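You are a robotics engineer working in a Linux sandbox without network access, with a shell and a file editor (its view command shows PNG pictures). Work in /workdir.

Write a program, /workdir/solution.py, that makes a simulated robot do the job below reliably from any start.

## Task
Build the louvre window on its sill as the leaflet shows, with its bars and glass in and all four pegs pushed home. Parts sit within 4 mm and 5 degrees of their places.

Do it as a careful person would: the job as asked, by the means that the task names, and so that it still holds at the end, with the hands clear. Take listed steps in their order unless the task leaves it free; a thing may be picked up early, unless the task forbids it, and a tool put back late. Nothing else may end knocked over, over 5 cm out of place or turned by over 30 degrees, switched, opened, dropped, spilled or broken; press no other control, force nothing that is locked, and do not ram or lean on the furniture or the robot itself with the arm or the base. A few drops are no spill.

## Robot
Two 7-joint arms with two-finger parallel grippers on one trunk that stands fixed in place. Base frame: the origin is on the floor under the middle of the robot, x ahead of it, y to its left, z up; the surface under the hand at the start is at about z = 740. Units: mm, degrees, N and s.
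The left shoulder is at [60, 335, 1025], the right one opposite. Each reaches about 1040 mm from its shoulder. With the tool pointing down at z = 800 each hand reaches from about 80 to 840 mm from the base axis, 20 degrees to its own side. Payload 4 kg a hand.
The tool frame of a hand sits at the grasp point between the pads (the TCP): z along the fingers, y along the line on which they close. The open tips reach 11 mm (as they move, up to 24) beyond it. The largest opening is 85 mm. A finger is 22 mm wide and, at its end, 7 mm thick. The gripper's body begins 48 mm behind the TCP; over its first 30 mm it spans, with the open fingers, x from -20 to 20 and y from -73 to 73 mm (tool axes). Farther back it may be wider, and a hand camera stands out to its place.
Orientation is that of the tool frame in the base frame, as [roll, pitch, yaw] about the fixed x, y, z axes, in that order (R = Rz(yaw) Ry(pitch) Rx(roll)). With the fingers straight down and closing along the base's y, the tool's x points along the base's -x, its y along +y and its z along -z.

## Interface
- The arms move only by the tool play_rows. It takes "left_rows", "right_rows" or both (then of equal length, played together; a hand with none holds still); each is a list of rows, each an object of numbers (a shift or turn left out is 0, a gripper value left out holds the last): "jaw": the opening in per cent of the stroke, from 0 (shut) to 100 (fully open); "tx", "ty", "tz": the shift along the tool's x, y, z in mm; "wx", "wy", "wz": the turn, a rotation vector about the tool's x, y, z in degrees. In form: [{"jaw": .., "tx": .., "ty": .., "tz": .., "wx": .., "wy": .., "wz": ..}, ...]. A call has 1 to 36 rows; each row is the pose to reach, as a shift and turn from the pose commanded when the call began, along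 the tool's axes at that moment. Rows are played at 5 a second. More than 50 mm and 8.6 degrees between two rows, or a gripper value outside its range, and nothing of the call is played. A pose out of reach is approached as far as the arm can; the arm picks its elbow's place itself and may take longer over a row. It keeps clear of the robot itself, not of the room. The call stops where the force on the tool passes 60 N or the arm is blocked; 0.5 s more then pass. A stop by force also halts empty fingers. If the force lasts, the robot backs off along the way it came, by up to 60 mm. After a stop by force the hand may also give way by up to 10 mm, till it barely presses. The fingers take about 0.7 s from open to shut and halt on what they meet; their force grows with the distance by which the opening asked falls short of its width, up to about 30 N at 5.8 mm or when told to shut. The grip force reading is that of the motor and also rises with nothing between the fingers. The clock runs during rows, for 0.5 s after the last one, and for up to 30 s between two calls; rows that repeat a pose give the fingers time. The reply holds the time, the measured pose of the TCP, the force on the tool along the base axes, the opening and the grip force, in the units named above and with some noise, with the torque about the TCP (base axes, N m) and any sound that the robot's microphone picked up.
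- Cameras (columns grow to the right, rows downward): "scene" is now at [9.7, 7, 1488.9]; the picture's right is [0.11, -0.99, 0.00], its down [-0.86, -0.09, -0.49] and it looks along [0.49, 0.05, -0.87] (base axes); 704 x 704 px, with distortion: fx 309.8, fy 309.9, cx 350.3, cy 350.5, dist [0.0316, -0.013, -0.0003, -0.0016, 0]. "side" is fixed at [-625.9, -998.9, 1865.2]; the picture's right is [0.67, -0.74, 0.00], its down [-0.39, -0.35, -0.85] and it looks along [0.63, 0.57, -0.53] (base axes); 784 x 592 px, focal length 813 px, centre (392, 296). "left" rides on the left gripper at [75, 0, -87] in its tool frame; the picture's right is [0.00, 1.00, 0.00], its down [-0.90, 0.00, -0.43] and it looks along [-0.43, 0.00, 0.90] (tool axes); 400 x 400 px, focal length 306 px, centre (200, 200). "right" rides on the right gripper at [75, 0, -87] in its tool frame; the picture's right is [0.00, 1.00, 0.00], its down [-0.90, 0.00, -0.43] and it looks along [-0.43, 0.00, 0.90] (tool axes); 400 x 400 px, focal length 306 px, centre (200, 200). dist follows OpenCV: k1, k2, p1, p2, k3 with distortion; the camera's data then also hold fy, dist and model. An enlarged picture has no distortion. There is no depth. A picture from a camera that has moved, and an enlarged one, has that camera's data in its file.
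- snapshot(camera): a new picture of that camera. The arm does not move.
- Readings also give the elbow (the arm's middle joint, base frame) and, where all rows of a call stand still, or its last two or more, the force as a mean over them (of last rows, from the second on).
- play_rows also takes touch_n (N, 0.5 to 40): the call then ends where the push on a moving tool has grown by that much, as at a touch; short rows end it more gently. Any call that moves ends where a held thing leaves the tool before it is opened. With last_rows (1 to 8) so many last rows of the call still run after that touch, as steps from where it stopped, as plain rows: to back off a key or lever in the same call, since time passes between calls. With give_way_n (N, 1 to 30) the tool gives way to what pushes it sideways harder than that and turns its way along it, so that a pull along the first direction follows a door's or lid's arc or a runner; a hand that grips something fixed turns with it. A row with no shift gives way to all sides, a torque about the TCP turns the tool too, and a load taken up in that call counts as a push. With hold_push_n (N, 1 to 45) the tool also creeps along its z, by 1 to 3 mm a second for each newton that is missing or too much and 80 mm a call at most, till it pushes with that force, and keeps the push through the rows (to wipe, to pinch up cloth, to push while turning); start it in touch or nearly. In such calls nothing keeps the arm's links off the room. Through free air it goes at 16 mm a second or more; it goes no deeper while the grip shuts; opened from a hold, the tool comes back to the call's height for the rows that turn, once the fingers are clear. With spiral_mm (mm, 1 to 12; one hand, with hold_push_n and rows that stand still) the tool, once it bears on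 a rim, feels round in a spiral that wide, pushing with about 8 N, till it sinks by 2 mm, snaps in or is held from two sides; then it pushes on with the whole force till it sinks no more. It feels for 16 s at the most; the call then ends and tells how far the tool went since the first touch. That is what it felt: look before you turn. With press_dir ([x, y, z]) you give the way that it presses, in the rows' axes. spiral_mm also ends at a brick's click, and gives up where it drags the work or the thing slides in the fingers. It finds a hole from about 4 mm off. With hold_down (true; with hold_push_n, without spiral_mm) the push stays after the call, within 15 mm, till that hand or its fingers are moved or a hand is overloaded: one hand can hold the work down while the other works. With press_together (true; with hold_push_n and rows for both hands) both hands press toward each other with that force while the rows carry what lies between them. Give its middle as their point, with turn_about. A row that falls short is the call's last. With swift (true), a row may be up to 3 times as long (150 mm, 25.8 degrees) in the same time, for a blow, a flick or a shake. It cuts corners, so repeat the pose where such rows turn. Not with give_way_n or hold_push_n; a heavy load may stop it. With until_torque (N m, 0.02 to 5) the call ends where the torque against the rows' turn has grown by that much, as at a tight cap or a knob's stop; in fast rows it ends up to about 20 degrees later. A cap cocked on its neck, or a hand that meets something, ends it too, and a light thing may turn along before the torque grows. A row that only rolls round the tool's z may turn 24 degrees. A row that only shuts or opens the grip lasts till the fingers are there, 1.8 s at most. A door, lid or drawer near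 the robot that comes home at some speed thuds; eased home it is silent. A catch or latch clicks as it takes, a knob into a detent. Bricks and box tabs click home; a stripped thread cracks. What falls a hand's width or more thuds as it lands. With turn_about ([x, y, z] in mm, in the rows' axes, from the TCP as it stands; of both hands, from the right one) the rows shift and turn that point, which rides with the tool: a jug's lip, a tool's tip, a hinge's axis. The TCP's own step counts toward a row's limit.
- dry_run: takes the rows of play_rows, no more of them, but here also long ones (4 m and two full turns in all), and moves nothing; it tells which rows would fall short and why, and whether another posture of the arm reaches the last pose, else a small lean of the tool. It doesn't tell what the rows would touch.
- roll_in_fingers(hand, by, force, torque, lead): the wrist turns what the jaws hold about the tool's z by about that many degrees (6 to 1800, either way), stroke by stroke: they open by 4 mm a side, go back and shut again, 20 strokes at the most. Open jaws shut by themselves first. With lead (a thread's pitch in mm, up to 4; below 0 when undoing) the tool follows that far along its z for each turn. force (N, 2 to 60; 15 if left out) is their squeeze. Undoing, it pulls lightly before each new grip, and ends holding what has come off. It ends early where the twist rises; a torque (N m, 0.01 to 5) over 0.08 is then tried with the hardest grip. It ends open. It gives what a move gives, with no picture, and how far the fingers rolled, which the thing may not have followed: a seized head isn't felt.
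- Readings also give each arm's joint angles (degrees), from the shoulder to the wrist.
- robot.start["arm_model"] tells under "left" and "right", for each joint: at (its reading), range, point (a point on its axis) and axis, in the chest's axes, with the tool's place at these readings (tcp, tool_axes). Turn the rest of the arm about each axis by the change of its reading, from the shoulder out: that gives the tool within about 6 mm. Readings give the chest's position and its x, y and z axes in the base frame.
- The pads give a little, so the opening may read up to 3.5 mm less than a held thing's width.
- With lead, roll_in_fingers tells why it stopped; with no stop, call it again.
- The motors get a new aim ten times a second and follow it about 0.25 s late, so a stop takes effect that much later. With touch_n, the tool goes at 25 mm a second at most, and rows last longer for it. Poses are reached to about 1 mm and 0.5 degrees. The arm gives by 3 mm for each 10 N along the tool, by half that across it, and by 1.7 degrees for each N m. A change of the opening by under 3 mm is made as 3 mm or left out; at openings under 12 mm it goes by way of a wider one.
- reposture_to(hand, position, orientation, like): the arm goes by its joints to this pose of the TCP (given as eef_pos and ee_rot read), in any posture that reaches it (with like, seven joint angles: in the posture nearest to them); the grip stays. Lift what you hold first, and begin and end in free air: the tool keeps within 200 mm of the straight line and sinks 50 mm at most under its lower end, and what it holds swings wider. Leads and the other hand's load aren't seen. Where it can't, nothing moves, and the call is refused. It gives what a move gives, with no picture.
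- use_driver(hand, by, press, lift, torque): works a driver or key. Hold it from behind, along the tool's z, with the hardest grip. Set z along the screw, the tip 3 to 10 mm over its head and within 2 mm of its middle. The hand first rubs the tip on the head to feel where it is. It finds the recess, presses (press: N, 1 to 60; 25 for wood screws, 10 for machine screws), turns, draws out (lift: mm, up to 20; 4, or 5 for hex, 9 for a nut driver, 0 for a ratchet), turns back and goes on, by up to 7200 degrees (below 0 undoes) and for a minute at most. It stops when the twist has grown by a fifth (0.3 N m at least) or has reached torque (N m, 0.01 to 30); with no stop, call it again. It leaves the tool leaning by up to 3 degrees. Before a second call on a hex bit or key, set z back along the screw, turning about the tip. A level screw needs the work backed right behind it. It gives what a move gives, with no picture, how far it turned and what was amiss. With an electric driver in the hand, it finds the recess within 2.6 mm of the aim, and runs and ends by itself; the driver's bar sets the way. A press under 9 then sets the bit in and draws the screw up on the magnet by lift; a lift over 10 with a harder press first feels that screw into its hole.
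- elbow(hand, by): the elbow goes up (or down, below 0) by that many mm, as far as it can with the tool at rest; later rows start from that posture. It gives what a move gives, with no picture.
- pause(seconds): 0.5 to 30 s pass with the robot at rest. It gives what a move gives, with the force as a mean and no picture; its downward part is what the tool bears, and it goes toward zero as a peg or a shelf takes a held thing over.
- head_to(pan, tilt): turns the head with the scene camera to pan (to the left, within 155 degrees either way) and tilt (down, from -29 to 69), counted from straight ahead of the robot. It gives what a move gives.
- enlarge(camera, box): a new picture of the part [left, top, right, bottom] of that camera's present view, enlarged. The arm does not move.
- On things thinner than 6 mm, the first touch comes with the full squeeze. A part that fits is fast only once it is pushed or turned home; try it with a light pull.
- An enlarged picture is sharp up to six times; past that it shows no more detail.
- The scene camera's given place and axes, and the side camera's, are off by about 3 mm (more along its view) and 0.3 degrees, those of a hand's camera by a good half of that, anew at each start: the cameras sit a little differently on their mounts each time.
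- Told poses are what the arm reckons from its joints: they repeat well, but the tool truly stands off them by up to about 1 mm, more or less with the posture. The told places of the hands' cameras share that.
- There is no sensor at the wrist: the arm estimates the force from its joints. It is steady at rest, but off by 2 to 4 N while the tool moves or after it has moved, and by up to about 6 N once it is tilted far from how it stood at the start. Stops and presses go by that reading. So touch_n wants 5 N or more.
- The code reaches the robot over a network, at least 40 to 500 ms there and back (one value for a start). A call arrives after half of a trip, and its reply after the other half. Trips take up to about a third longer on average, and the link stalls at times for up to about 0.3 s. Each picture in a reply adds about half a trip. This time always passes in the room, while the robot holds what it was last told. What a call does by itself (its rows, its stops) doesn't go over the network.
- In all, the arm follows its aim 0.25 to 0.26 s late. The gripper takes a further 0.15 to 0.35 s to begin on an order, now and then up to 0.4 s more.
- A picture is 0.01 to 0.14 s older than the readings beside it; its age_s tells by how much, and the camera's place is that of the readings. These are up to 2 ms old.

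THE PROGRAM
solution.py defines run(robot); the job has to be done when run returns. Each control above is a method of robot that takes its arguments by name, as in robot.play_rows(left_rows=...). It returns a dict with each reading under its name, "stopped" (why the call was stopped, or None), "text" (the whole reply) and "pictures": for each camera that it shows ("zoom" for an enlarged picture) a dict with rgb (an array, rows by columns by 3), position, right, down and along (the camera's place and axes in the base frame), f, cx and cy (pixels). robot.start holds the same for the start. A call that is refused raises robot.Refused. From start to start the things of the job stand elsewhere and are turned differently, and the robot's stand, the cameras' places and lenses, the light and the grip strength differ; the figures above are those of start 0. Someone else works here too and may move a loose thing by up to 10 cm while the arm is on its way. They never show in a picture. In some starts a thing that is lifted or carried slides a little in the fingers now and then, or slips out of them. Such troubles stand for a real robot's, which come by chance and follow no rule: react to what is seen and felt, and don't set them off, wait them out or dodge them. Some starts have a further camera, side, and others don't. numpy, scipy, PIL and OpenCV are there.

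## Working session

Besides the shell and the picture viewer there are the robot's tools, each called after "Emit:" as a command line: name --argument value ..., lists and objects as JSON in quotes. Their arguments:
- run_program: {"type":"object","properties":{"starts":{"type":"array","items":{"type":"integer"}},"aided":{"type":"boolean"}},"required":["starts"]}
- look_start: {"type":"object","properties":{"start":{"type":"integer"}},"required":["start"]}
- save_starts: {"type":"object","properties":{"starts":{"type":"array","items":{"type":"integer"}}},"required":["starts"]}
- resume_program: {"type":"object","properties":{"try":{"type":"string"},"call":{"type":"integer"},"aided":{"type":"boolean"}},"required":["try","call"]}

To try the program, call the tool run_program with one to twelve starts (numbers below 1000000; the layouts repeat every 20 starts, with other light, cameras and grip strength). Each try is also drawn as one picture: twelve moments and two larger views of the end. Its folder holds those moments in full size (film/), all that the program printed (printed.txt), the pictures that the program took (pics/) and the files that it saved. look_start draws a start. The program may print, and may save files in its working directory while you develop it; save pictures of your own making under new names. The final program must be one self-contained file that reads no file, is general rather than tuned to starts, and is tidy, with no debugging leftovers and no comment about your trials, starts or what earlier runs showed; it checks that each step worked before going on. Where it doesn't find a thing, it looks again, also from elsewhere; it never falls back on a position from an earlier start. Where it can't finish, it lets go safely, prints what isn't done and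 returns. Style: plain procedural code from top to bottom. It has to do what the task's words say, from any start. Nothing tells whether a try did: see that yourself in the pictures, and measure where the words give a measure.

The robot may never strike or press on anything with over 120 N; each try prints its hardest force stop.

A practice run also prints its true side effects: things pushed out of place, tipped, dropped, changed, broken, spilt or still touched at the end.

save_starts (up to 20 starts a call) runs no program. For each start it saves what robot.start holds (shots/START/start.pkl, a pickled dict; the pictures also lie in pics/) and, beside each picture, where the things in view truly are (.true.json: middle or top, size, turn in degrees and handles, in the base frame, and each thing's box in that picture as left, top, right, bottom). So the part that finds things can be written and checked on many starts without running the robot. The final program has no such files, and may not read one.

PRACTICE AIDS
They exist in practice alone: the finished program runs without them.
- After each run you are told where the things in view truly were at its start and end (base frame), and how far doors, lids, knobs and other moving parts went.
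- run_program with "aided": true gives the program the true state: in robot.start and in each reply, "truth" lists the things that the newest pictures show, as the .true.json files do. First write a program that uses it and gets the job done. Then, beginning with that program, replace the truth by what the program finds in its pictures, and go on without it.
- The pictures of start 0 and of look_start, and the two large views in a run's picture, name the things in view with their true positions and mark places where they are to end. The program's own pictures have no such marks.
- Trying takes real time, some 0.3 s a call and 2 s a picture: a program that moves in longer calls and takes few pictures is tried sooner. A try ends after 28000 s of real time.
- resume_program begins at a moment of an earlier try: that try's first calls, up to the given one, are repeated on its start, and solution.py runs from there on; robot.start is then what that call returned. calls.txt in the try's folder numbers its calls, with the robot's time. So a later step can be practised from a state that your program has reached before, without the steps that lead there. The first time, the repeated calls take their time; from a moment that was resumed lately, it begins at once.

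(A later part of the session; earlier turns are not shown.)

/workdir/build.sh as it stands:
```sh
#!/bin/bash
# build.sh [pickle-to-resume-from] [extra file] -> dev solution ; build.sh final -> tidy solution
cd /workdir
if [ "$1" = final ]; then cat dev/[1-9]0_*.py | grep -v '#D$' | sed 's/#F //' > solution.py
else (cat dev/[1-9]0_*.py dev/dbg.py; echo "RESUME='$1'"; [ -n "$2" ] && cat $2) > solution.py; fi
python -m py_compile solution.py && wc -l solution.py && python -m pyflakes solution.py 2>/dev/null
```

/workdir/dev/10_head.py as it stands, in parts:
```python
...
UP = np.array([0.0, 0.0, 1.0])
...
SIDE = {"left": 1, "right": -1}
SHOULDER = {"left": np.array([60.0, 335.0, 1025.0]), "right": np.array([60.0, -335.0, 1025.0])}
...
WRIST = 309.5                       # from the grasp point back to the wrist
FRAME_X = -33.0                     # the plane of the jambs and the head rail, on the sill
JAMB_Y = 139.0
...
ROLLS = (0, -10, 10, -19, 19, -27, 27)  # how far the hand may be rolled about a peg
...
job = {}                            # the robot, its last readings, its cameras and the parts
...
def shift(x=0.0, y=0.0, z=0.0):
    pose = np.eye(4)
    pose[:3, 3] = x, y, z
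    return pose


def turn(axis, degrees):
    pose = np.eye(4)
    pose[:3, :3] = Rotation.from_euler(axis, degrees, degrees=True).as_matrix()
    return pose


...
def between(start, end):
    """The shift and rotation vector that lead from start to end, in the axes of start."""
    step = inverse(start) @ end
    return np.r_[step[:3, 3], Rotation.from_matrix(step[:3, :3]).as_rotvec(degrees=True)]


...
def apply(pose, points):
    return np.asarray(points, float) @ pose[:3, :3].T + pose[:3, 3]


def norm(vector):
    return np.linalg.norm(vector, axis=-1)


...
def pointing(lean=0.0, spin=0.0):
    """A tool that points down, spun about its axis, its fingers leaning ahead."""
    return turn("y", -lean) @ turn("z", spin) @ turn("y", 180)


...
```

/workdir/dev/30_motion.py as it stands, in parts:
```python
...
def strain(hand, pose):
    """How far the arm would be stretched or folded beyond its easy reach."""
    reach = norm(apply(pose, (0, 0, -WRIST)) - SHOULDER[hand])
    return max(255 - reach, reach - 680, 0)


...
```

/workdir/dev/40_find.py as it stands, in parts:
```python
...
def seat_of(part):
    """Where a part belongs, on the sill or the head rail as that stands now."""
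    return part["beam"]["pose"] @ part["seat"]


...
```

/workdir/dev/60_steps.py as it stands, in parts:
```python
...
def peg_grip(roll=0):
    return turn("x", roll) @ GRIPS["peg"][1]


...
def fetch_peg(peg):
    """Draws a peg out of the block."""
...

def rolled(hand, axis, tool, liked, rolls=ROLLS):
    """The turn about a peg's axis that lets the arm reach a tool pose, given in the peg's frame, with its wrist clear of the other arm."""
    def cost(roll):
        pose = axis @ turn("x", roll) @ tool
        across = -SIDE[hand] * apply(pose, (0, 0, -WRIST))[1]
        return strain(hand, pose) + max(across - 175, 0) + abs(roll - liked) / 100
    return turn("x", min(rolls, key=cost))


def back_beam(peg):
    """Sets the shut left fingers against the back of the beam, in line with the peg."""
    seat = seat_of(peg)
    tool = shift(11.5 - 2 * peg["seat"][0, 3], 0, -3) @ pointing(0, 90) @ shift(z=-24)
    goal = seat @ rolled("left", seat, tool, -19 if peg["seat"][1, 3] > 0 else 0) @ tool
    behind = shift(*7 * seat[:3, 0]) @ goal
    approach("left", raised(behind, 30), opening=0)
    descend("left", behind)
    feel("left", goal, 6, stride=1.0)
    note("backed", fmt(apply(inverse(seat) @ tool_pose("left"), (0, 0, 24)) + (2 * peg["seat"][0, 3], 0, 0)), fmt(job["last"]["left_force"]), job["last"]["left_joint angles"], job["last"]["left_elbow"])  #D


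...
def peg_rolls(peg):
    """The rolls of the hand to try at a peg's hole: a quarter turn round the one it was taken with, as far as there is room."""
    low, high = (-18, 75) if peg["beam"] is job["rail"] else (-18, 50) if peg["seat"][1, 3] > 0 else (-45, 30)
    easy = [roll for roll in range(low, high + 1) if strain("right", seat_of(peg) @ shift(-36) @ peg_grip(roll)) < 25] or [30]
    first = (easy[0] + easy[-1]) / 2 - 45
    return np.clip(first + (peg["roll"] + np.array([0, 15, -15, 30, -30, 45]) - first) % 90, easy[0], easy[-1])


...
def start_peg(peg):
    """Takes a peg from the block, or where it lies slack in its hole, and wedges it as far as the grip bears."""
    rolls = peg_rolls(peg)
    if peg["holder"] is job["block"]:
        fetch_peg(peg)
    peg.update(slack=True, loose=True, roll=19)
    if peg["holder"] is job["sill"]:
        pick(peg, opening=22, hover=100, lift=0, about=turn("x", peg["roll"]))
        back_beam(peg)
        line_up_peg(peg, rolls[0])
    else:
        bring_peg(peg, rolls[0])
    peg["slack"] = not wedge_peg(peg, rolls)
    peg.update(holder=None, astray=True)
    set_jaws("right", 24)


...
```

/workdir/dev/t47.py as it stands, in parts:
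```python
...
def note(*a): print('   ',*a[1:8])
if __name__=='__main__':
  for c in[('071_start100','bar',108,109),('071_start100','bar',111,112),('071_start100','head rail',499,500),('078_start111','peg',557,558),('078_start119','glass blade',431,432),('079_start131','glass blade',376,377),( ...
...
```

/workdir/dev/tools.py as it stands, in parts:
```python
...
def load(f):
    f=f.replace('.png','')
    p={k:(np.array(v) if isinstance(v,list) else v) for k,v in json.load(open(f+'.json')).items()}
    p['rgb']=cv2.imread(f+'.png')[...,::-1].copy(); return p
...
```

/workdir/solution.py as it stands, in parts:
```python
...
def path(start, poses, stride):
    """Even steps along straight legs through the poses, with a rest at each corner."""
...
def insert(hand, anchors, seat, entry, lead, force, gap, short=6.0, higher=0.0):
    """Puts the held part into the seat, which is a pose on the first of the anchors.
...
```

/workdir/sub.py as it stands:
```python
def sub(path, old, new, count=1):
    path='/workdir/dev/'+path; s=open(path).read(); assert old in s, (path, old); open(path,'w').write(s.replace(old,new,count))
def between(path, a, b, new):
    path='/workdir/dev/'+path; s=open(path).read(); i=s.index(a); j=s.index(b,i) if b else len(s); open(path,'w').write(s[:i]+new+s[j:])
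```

```bash
cd /workdir && awk '/SAVE peg3_0/{f=1} f' runs/098_start190/log.txt | grep -v ' press \|   > ' | cut -c1-260 | head -70
```

```text
666 ==== SAVE peg3_0 call 666
668 spot peg block [668] [440.1 -355.3 777.0][-0.00 0.00 -27.57] [-0.7 -0.9 -0.0 0.0 0.0 -0.1] 0.91
670 grip peg [-1.3 -0.6 1.2] [-20.7, 43.8, -46.6, 133.2, 82.1, 47.6, 61.8]
671 aside [0.0 0.0 0.0] roll -10
674 check 674 0.88 343 0.85
677 check 677 0.88 25 1.00
677 STRAIN left [19.2]
680 backed [11.7 1.4 -2.6] [1.6 -1.3 -1.2] [9.6, 51.8, -48.9, 44.4, 54.1, 102.4, 68.6] [384.1, 282.9, 1288.9]
683 sight [682, 683] [0.1 -0.1 -0.6 0.0 0.7 0.0] held [1.00] agreed [1.00] [1.00 0.50] anchors [0.93 0.99] ['[-0.1 0.7 -0.3]', '[0.2 -0.3 0.2]']
686 lined [0.53 -0.22 -0.22] [-0.34 -0.11 0.04] [43.7, 36.6, -1.3, 114.5, 16.7, -47.0, 86.6]
686 in [-12.43 -0.26 -0.11 -0.34 -0.11 0.04] [-0.5 0.1 2.9]
687 in [-0.25 0.27 -0.11 -0.34 0.08 0.10] [-5.0 1.4 3.0]
696 eased 6.4 of 0.0 lag 15.5 push 14.8 [0.1 0.3 0.9 7.0 1.3 -1.1] [0.2 -0.9 -0.4 0.1 1.0 -0.4] [40.8, 37.7, -1.9, 112.0, 21.0, -46.0, 84.3]
697 check 697 0.97 126 0.96
703 spot sill [703] [596.8 44.6 780.0][-0.00 0.00 -16.95] [0.0 0.0 -0.0 -0.0 0.0 -0.0] 0.83
703 inspect peg 703 [-36.7 3.9 0.6 -0.0 0.1 -4.9] [0.74 1.00] 1.00
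704 spot sill [704] [596.8 44.6 780.0][-0.00 0.00 -16.95] [-0.0 -0.0 -0.0 -0.0 0.0 -0.0] 0.83
704 inspect peg 704 [-36.7 3.9 0.6 -0.0 0.1 -5.0] [0.71 1.00] 1.00
704 ==== SAVE peg3_1 call 704
706 check 706 0.88 232 0.82
709 check 709 0.88 69 0.87
709 STRAIN left [18.8]
712 backed [12.2 0.5 -2.9] [1.3 -0.4 0.4] [9.3, 51.7, -49.1, 44.8, 53.9, 102.1, 67.8] [384.0, 284.0, 1290.0]
740 eased 44.4 of 42.7 lag 31.1 push 34.0 [1.2 0.5 0.8 41.6 -14.5 -1.7] [0.5 -0.6 -2.3 -1.8 -1.1 -0.6] [48.7, 47.7, -33.5, 86.1, 103.7, 69.8, 8.9]
745 spot sill [745] [596.8 44.6 780.0][-0.00 0.00 -16.95] [0.0 0.0 -0.0 -0.0 0.0 0.0] 0.83
745 inspect peg 745 [0.2 0.5 0.2 0.0 0.0 -0.4] [1.00] 0.99
746 spot bar rack [746] [527.8 -221.3 780.0][-0.00 0.00 -0.47] [-0.1 -0.0 0.0 -0.0 0.0 -0.0] 0.94
747 spot bar rack [747] [528.0 -221.3 780.0][-0.00 0.00 -0.46] [0.2 0.1 -0.0 -0.0 0.0 0.0] 1.00
748 spot peg block [748] [440.9 -355.0 777.0][-0.00 -0.00 -27.66] [0.6 0.6 0.0 -0.0 -0.0 -0.1] 0.88
749 spot peg block [749] [441.0 -355.0 777.0][-0.00 -0.00 -27.65] [0.1 0.0 -0.0 -0.0 0.0 0.0] 0.99
749 ==== SAVE peg4_0 call 749
751 spot peg block [751] [439.4 -355.6 777.0][-0.00 0.00 -27.74] [-1.1 -1.3 -0.0 -0.0 0.0 -0.1] 0.83
753 grip peg [-0.8 -1.5 1.9] [-21.2, 49.5, -51.4, 131.5, 79.2, 61.1, 63.4]
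754 aside [0.0 0.0 0.0] roll -19
757 check 757 0.79 343 0.83
757 STRAIN right [41.3 41.3]
758 SHORT right [-3.1 2.7 -8.5 6.7 0.3 -1.6] [-47.4, 35.3, -79.5, 145.0, 14.1, -26.6, 126.8] 1
759 SHORT right [-3.6 4.3 -7.5 6.2 0.4 -1.4] [-47.1, 35.7, -79.3, 144.9, 14.4, -27.0, 126.7] 1
760 SHORT right [-2.7 4.6 -6.2 6.2 0.4 -1.4] [-46.9, 36.3, -79.9, 144.9, 12.3, -27.0, 128.8] 1
761 SHORT right [-4.0 4.4 -6.0 5.8 0.5 -1.2] [-46.7, 36.9, -79.5, 144.9, 12.6, -27.5, 128.9] 1
763 check 763 0.64 292 0.82
763 STRAIN left [13.8]
766 backed [11.5 -1.7 -2.1] [-2.1 -0.5 0.2] [9.5, 53.3, -53.4, 47.4, 16.4, 79.9, 62.9] [391.0, 282.0, 1279.9]
766 STRAIN right [41.3]
767 SHORT right [-4.7 4.8 -4.9 5.4 0.8 -1.2] [-46.8, 38.8, -80.2, 144.7, 10.8, -27.3, 131.9] 1
768 SHORT right [-4.4 4.5 -5.0 5.5 0.8 -1.2] [-46.7, 38.6, -80.2, 144.8, 10.7, -27.4, 131.8] 1
769 SHORT right [-4.8 4.6 -3.7 5.1 0.9 -0.9] [-46.2, 39.3, -79.7, 144.8, 10.9, -28.0, 131.9] 1
770 SHORT right [-4.6 4.7 -3.6 5.0 0.8 -0.9] [-46.3, 40.2, -80.6, 144.9, 8.4, -28.0, 134.6] 1
772 sight [771, 772] [-0.9 0.4 0.7 -0.0 0.7 0.0] held [1.00] agreed [1.00] [1.00 1.00] anchors [0.84 1.00] ['[-0.3 0.3 -0.5]', '[0.2 -0.0 0.1]']
772 STRAIN right [32.6]
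773 SHORT right [5.7 5.5 -4.7 4.1 1.4 -0.8] [-45.8, 41.4, -79.8, 144.9, 9.2, -29.1, 135.1] 1
774 SHORT right [4.2 5.5 -3.2 3.3 1.4 -0.8] [-45.5, 43.9, -80.3, 145.1, 6.8, -30.1, 139.0] 1
775 SHORT right [2.5 4.6 -1.9 3.3 1.4 -0.7] [-45.3, 44.3, -79.9, 144.7, 7.0, -30.0, 139.1] 1
776 SHORT right [1.9 4.6 -1.3 2.9 1.4 -0.5] [-45.3, 45.6, -80.3, 144.8, 5.9, -30.4, 140.9] 1
776 STRAIN right [18.7]
777 STRAIN right [18.7]
778 lined [0.06 0.40 -0.46] [-2.92 1.48 -0.21] [-45.2, 46.4, -79.5, 144.8, 6.6, -30.5, 141.3]
778 in [-13.05 -0.09 0.75 -2.92 1.48 -0.21] [1.0 0.0 2.3]
779 in [0.89 -0.11 0.83 -2.92 1.67 -0.14] [-6.0 0.3 3.1]
787 eased 7.4 of 0.0 lag 11.9 push 14.3 [0.5 -0.3 1.2 7.9 -1.0 -0.9] [1.0 0.5 0.4 1.1 1.3 -2.3] [-46.8, 48.5, -78.8, 141.0, 9.8, -25.5, 141.0]
788 check 788 0.67 308 0.83
794 spot sill [794] [596.8 44.6 780.0][-0.00 0.00 -16.95] [0.0 -0.0 -0.0 -0.0 0.0 -0.0] 0.83
794 inspect peg 794 [-34.1 1.8 0.1 0.0 0.0 -2.5] [0.48 0.63 1.00] 1.00
795 spot sill [795] [596.8 44.6 780.0][-0.00 0.00 -16.95] [-0.0 0.0 -0.0 -0.0 0.0 0.0] 0.83
795 inspect peg 795 [-34.1 1.9 0.1 0.0 0.0 -2.5] [0.77 0.59 1.00] 1.00
795 ==== SAVE peg4_1 call 795
797 check 797 0.87 9 0.45
800 check 800 0.76 121 0.77
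800 STRAIN left [13.5]
803 backed [11.6 -1.7 -2.6] [-1.3 -0.7 1.7] [9.7, 53.8, -53.6, 46.7, 16.7, 80.6, 62.9] [392.9, 280.9, 1278.0]
```

```bash
cd /workdir && ls shots | tr '\n' ' '; ls shots/3 shots/3/pics | head; cat > dev/t48.py <<'E'
import sys,glob,json,re,numpy as np
src=''.join(open(f).read() for f in sorted(glob.glob('/workdir/dev/[1-9]0_*.py')))
src='\n'.join(l for l in src.split('\n') if not l.endswith('#D')).replace('#F ','')
exec(src)
def sills():
    out={}
    for s in range(20):
        for f in glob.glob('/workdir/shots/%d/**/*scene*.true.json'%s,recursive=True):
            d=json.load(open(f)); d=d if isinstance(d,list) else d.get('things',d)
            for t in d:
                if 'sill' in t['name']: out[s]=t
    return out
def arm(hand,tool,psi):
    s=SHOULDER[hand]; w=apply(tool,(0,0,-WRIST)); d=min(norm(w-s),730)
    a=(w-s)/norm(w-s); up=UP-a*a[2]; up/=norm(up); out=np.cross(up,a)*SIDE[hand]
    x=(421**2-314**2+d*d)/2/d; e=s+a*x+np.sqrt(421**2-x*x)*(np.cos(np.radians(psi))*up+np.sin(np.radians(psi))*out)
    p=apply(tool,(0,0,-200))
    return np.vstack([np.linspace(s,e,15),np.linspace(e,w,15),np.linspace(w,p,6)])
def gap(L,R,psi=15): 
    a,b=arm('left',L,psi),arm('right',R,psi); return norm(a[:,None]-b[None]).min()
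if __name__=='__main__':
  for s,t in sills().items():
    if s==0: print(t)
    m=t.get('middle'); yaw=[v for k,v in t.items() if 'turn' in k][0]
    sill={'pose':shift(m[0]+2,m[1],780)@turn('z',yaw+90.5)}; rail={'pose':sill['pose']@shift(FRAME_X,0,242)}
    job.update(sill=sill,rail=rail); line_='%2d x%d y%d %3d:'%(s,m[0],m[1],yaw+90)
    for beam,x,z in((sill,-62,-15),(rail,-29,-16)):
        for y in(JAMB_Y,-JAMB_Y):
            peg={'beam':beam,'seat':shift(x,y,z)}; seat=seat_of(peg)
            tool = shift(11.5 - 2 * x, 0, -3) @ pointing(0, 90) @ shift(z=-24)
            r=rolled("left", seat, tool, -19 if y > 0 else 0); L=seat@r@tool
            rs=np.concatenate([peg_rolls({**peg,'roll':k}) for k in ROLLS])
            g=min(gap(L,seat@shift(d)@peg_grip(k)) for k in np.linspace(rs.min(),rs.max(),8) for d in(-70,-36))
            st=max(strain('right',seat@shift(d)@peg_grip(k)) for k in (rs.min(),rs.max()) for d in(-70,-36))
            line_+=' | L%3d s%2d R%3d..%2d s%2d g%3d'%(round(between(np.eye(4),r)[3]),strain('left',L),rs.min(),rs.max(),st,g)
    print(line_)
E
python dev/t48.py
```

```text
0 1 10 11 12 13 14 15 16 164 167 17 18 19 2 3 4 5 6 7 8 9 shots/3:
pics
start.pkl

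shots/3/pics:
000_left.json
000_left.png
000_left.true.json
000_right.json
000_right.png
{'name': 'window sill', 'centre': [533.0, 62.0, 760.0], 'size': [370.0, 124.0, 40.0], 'yaw': -93.0, 'tilt': 0, 'foot_top_z': [740.0, 780.0], 'box': [281, 288, 417, 347]}Traceback (most recent call last):
  File "/workdir/dev/t48.py", line 24, in <module>
    m=t.get('middle'); yaw=[v for k,v in t.items() if 'turn' in k][0]
                           ~~~~~~~~~~~~~~~~~~~~~~~~~~~~~~~~~~~~~~~^^^
IndexError: list index out of range
```

```bash
cd /workdir && sed -i "s/m=t.get('middle'); yaw=.*/m=t['centre']; yaw=t['yaw']/" dev/t48.py && python dev/t48.py
```

```text
{'name': 'window sill', 'centre': [533.0, 62.0, 760.0], 'size': [370.0, 124.0, 40.0], 'yaw': -93.0, 'tilt': 0, 'foot_top_z': [740.0, 780.0], 'box': [281, 288, 417, 347]}
 0 x533 y62  -3: | L-19 s 0 R-17..50 s20 g140 | L-10 s 0 R-45..30 s 0 g160 | L-19 s 0 R -5..75 s24 g127 | L-10 s 0 R-15..72 s10 g116
 1 x602 y60  -2: | L-19 s 0 R-12..50 s23 g152 | L-27 s 0 R-45..30 s 0 g169 | L-19 s 0 R  2..75 s20 g154 | L-27 s 0 R-15..72 s 0 g162
 2 x553 y41   5: | L-19 s 0 R-18..50 s 0 g161 | L-19 s 0 R-45..30 s 0 g191 | L-19 s 0 R-15..72 s21 g115 | L-19 s 0 R-15..72 s 0 g161
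 3 x591 y38   3: | L-19 s 0 R-18..50 s 1 g163 | L-27 s 0 R-45..30 s 0 g186 | L-19 s 0 R -9..75 s22 g125 | L-27 s 0 R-15..72 s 0 g178
 4 x567 y55   8: | L-19 s 0 R-18..50 s 0 g166 | L-19 s 0 R-45..30 s 0 g196 | L-19 s 0 R-12..75 s14 g129 | L-19 s 0 R-15..72 s 0 g162
 5 x527 y60  -1: | L-19 s 0 R-18..50 s12 g139 | L-10 s 0 R-45..30 s 0 g167 | L-19 s 0 R -7..75 s21 g126 | L-10 s 0 R-15..72 s 0 g122
 6 x592 y39  -2: | L-19 s 0 R-17..50 s22 g151 | L-27 s 0 R-45..30 s 0 g172 | L-19 s 0 R -4..75 s24 g130 | L-27 s 0 R-15..72 s 0 g167
 7 x584 y49  -1: | L-19 s 0 R-17..50 s22 g151 | L-27 s 0 R-45..30 s 0 g181 | L-19 s 0 R -4..75 s24 g133 | L-27 s 0 R-15..72 s 0 g169
 8 x574 y56  10: | L-19 s 0 R-18..50 s 0 g172 | L-19 s 0 R-45..30 s 0 g197 | L-19 s 0 R-15..72 s19 g124 | L-19 s 0 R-15..72 s 0 g165
 9 x564 y63   1: | L-19 s 0 R-18..50 s20 g149 | L-19 s 0 R-45..30 s 0 g182 | L-19 s 0 R -5..75 s22 g135 | L-19 s 0 R-15..72 s 0 g148
10 x595 y43 -18: | L  0 s 0 R -2..50 s24 g107 | L-27 s 2 R-45..30 s 0 g129 | L 19 s 0 R 10..75 s22 g  6 | L-27 s 0 R-15..72 s47 g123
11 x598 y46  -5: | L-19 s 0 R-12..50 s23 g146 | L-27 s 0 R-45..30 s 0 g161 | L-19 s 0 R  1..75 s23 g142 | L-27 s 0 R-15..72 s 0 g158
12 x541 y48   0: | L-19 s 0 R-18..50 s 2 g147 | L-10 s 0 R-45..30 s 0 g160 | L-19 s 0 R -9..75 s21 g122 | L-19 s 0 R-15..72 s 0 g153
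13 x594 y41  -1: | L-19 s 0 R-17..50 s20 g153 | L-27 s 0 R-45..30 s 0 g174 | L-19 s 0 R -4..75 s23 g133 | L-27 s 0 R-15..72 s 0 g168
14 x549 y54   0: | L-19 s 0 R-18..50 s11 g148 | L-10 s 0 R-45..30 s 0 g159 | L-19 s 0 R -7..75 s21 g127 | L-19 s 0 R-15..72 s 0 g150
15 x559 y60  -8: | L-19 s 0 R-11..50 s24 g141 | L-10 s 0 R-45..30 s 0 g138 | L-19 s 0 R  2..75 s21 g140 | L-19 s 0 R-15..72 s21 g128
16 x561 y52  10: | L-19 s 0 R-18..50 s 0 g171 | L-19 s 0 R-45..30 s 0 g203 | L-19 s 0 R-15..72 s11 g127 | L-19 s 0 R-15..72 s 0 g168
17 x602 y67   3: | L-19 s 0 R-16..50 s23 g158 | L-27 s 0 R-45..30 s 0 g182 | L-19 s 0 R -2..75 s23 g149 | L-27 s 0 R-15..72 s 0 g172
18 x545 y67  -1: | L-19 s 0 R-17..50 s21 g143 | L-10 s 0 R-45..30 s 0 g161 | L-19 s 0 R -4..75 s21 g135 | L-10 s 0 R-15..72 s 0 g116
19 x577 y61  -7: | L-19 s 0 R-10..50 s24 g144 | L-19 s 0 R-45..30 s 0 g156 | L-19 s 0 R  3..75 s22 g145 | L-19 s 0 R-15..72 s 0 g125
```

```bash
cd /workdir && python - <<'E'
import sys; sys.path.insert(0,'/workdir')
from sub import *
sub('60_steps.py','''    """Sets the shut left fingers against the back of the beam, in line with the peg."""''','''    """Sets the shut left fingers against the back of the beam, in line with the peg, the wrist leaning away from the right arm."""''')
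sub('60_steps.py','''rolled("left", seat, tool, -19 if peg["seat"][1, 3] > 0 else 0) @ tool''','''rolled("left", seat, tool, -19, (-19, -27)) @ tool''')
sub('60_steps.py','''def rolled(hand, axis, tool, liked, rolls=ROLLS):''','''def rolled(hand, axis, tool, liked, rolls):''')
sub('60_steps.py','''    easy = [roll for roll in range(low, high + 1) if strain("right", seat_of(peg) @ shift(-36) @ peg_grip(roll)) < 25] or [30]
''','''    easy = [roll for roll in range(low, high + 1)
            if all(strain("right", seat_of(peg) @ shift(-out) @ peg_grip(roll)) < 25 for out in (36, 70))] or [30]
''')
sub('60_steps.py','''    """Takes a peg from the block, or where it lies slack in its hole, and wedges it as far as the grip bears."""
    rolls = peg_rolls(peg)
    if peg["holder"] is job["block"]:
        fetch_peg(peg)
''','''    """Takes a peg from the block, or where it lies slack in its hole, and wedges it as far as the grip bears.

    With a peg that the hand has kept after a trouble, the rolls are tried in another order.
    """
    rolls = peg_rolls(peg)
    if peg["holder"] is job["right"]:
        rolls = job["random"].permutation(rolls)
    elif peg["holder"] is job["block"]:
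        fetch_peg(peg)
''')
E
sed -i 's/r=rolled("left", seat, tool, -19 if y > 0 else 0)/r=rolled("left", seat, tool, -19, (-19,-27))/' dev/t48.py && python dev/t48.py | tail -20; ./build.sh final; diff bak13/final.py solution.py
```

```text
 0 x533 y62  -3: | L-19 s 0 R-17..50 s20 g140 | L-19 s 0 R-45..30 s 0 g185 | L-19 s 0 R -5..75 s24 g127 | L-19 s 0 R-15..72 s10 g146
 1 x602 y60  -2: | L-19 s 0 R-12..50 s23 g152 | L-27 s 0 R-45..30 s 0 g169 | L-19 s 0 R  2..75 s20 g154 | L-27 s 0 R-15..72 s 0 g162
 2 x553 y41   5: | L-19 s 0 R-18..50 s 0 g161 | L-19 s 0 R-45..30 s 0 g191 | L-19 s 0 R-15..72 s21 g115 | L-19 s 0 R-15..72 s 0 g161
 3 x591 y38   3: | L-19 s 0 R-18..50 s 1 g163 | L-27 s 0 R-45..30 s 0 g186 | L-19 s 0 R -9..75 s22 g125 | L-27 s 0 R-15..72 s 0 g178
 4 x567 y55   8: | L-19 s 0 R-18..50 s 0 g166 | L-19 s 0 R-45..30 s 0 g196 | L-19 s 0 R-12..75 s14 g129 | L-19 s 0 R-15..72 s 0 g162
 5 x527 y60  -1: | L-19 s 0 R-18..50 s12 g139 | L-19 s 0 R-45..30 s 0 g191 | L-19 s 0 R -7..75 s21 g126 | L-19 s 0 R-15..72 s 0 g152
 6 x592 y39  -2: | L-19 s 0 R-17..50 s22 g151 | L-27 s 0 R-45..30 s 0 g172 | L-19 s 0 R -4..75 s24 g130 | L-27 s 0 R-15..72 s 0 g167
 7 x584 y49  -1: | L-19 s 0 R-17..50 s22 g151 | L-27 s 0 R-45..30 s 0 g181 | L-19 s 0 R -4..75 s24 g133 | L-27 s 0 R-15..72 s 0 g169
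 8 x574 y56  10: | L-19 s 0 R-18..50 s 0 g172 | L-19 s 0 R-45..30 s 0 g197 | L-19 s 0 R-15..72 s19 g124 | L-19 s 0 R-15..72 s 0 g165
 9 x564 y63   1: | L-19 s 0 R-18..50 s20 g149 | L-19 s 0 R-45..30 s 0 g182 | L-19 s 0 R -5..75 s22 g135 | L-19 s 0 R-15..72 s 0 g148
10 x595 y43 -18: | L-19 s 7 R -2..50 s24 g111 | L-27 s 2 R-45..30 s 0 g129 | L-19 s 6 R 10..75 s22 g135 | L-27 s 0 R-18..64 s22 g108
11 x598 y46  -5: | L-19 s 0 R-12..50 s23 g146 | L-27 s 0 R-45..30 s 0 g161 | L-19 s 0 R  1..75 s23 g142 | L-27 s 0 R-15..72 s 0 g158
12 x541 y48   0: | L-19 s 0 R-18..50 s 2 g147 | L-19 s 0 R-45..30 s 0 g187 | L-19 s 0 R -9..75 s21 g122 | L-19 s 0 R-15..72 s 0 g153
13 x594 y41  -1: | L-19 s 0 R-17..50 s20 g153 | L-27 s 0 R-45..30 s 0 g174 | L-19 s 0 R -4..75 s23 g133 | L-27 s 0 R-15..72 s 0 g168
14 x549 y54   0: | L-19 s 0 R-18..50 s11 g148 | L-19 s 0 R-45..30 s 0 g185 | L-19 s 0 R -7..75 s21 g127 | L-19 s 0 R-15..72 s 0 g150
15 x559 y60  -8: | L-19 s 0 R-11..50 s24 g141 | L-19 s 0 R-45..30 s 0 g164 | L-19 s 0 R  2..75 s21 g140 | L-19 s 0 R-15..72 s21 g128
16 x561 y52  10: | L-19 s 0 R-18..50 s 0 g171 | L-19 s 0 R-45..30 s 0 g203 | L-19 s 0 R-15..72 s11 g127 | L-19 s 0 R-15..72 s 0 g168
17 x602 y67   3: | L-19 s 0 R-16..50 s23 g158 | L-27 s 0 R-45..30 s 0 g182 | L-19 s 0 R -2..75 s23 g149 | L-27 s 0 R-15..72 s 0 g172
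18 x545 y67  -1: | L-19 s 0 R-17..50 s21 g143 | L-19 s 0 R-45..30 s 0 g186 | L-19 s 0 R -4..75 s21 g135 | L-19 s 0 R-15..72 s 0 g147
19 x577 y61  -7: | L-19 s 0 R-10..50 s24 g144 | L-19 s 0 R-45..30 s 0 g156 | L-19 s 0 R  3..75 s22 g145 | L-19 s 0 R-15..72 s 0 g125
1944 solution.py
1372c1372
< def rolled(hand, axis, tool, liked, rolls=ROLLS):
---
> def rolled(hand, axis, tool, liked, rolls):
1382c1382
<     """Sets the shut left fingers against the back of the beam, in line with the peg."""
---
>     """Sets the shut left fingers against the back of the beam, in line with the peg, the wrist leaning away from the right arm."""
1385c1385
<     goal = seat @ rolled("left", seat, tool, -19 if peg["seat"][1, 3] > 0 else 0) @ tool
---
>     goal = seat @ rolled("left", seat, tool, -19, (-19, -27)) @ tool
1402c1402,1403
<     easy = [roll for roll in range(low, high + 1) if strain("right", seat_of(peg) @ shift(-36) @ peg_grip(roll)) < 25] or [30]
---
>     easy = [roll for roll in range(low, high + 1)
>             if all(strain("right", seat_of(peg) @ shift(-out) @ peg_grip(roll)) < 25 for out in (36, 70))] or [30]
1455c1456,1459
<     """Takes a peg from the block, or where it lies slack in its hole, and wedges it as far as the grip bears."""
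---
>     """Takes a peg from the block, or where it lies slack in its hole, and wedges it as far as the grip bears.
> 
>     With a peg that the hand has kept after a trouble, the rolls are tried in another order.
>     """
1457c1461,1463
<     if peg["holder"] is job["block"]:
---
>     if peg["holder"] is job["right"]:
>         rolls = job["random"].permutation(rolls)
>     elif peg["holder"] is job["block"]:
```

```bash
cd /workdir && python - <<'E'
import sys; sys.path.insert(0,'/workdir')
from sub import *
sub('60_steps.py','''low, high = (-18, 75) if peg''','''low, high = (-15, 74) if peg''')
E
python dev/t48.py | tail -20 | cut -c1-16,73-; ./build.sh final
```

```text
 0 x533 y62  -3:85 | L-19 s 0 R -5..74 s24 g127 | L-19 s 0 R-15..72 s10 g146
 1 x602 y60  -2:69 | L-19 s 0 R  2..74 s20 g154 | L-27 s 0 R-15..72 s 0 g162
 2 x553 y41   5:91 | L-19 s 0 R-15..72 s21 g115 | L-19 s 0 R-15..72 s 0 g161
 3 x591 y38   3:86 | L-19 s 0 R -9..74 s22 g125 | L-27 s 0 R-15..72 s 0 g178
 4 x567 y55   8:96 | L-19 s 0 R-14..72 s21 g122 | L-19 s 0 R-15..72 s 0 g162
 5 x527 y60  -1:91 | L-19 s 0 R -7..74 s21 g126 | L-19 s 0 R-15..72 s 0 g152
 6 x592 y39  -2:72 | L-19 s 0 R -4..74 s24 g130 | L-27 s 0 R-15..72 s 0 g167
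 7 x584 y49  -1:81 | L-19 s 0 R -4..74 s24 g133 | L-27 s 0 R-15..72 s 0 g169
 8 x574 y56  10:97 | L-19 s 0 R-15..72 s19 g124 | L-19 s 0 R-15..72 s 0 g165
 9 x564 y63   1:82 | L-19 s 0 R -5..74 s22 g135 | L-19 s 0 R-15..72 s 0 g148
10 x595 y43 -18:29 | L-19 s 6 R 10..74 s22 g135 | L-27 s 0 R-15..64 s22 g123
11 x598 y46  -5:61 | L-19 s 0 R  1..74 s23 g142 | L-27 s 0 R-15..72 s 0 g158
12 x541 y48   0:87 | L-19 s 0 R -9..74 s21 g122 | L-19 s 0 R-15..72 s 0 g153
13 x594 y41  -1:74 | L-19 s 0 R -4..74 s23 g133 | L-27 s 0 R-15..72 s 0 g168
14 x549 y54   0:85 | L-19 s 0 R -7..74 s21 g127 | L-19 s 0 R-15..72 s 0 g150
15 x559 y60  -8:64 | L-19 s 0 R  2..74 s21 g140 | L-19 s 0 R-15..72 s21 g128
16 x561 y52  10:03 | L-19 s 0 R-15..72 s11 g127 | L-19 s 0 R-15..72 s 0 g168
17 x602 y67   3:82 | L-19 s 0 R -2..74 s23 g149 | L-27 s 0 R-15..72 s 0 g172
18 x545 y67  -1:86 | L-19 s 0 R -4..74 s21 g135 | L-19 s 0 R-15..72 s 0 g147
19 x577 y61  -7:56 | L-19 s 0 R  3..74 s22 g145 | L-19 s 0 R-15..72 s 0 g125
1944 solution.py
```

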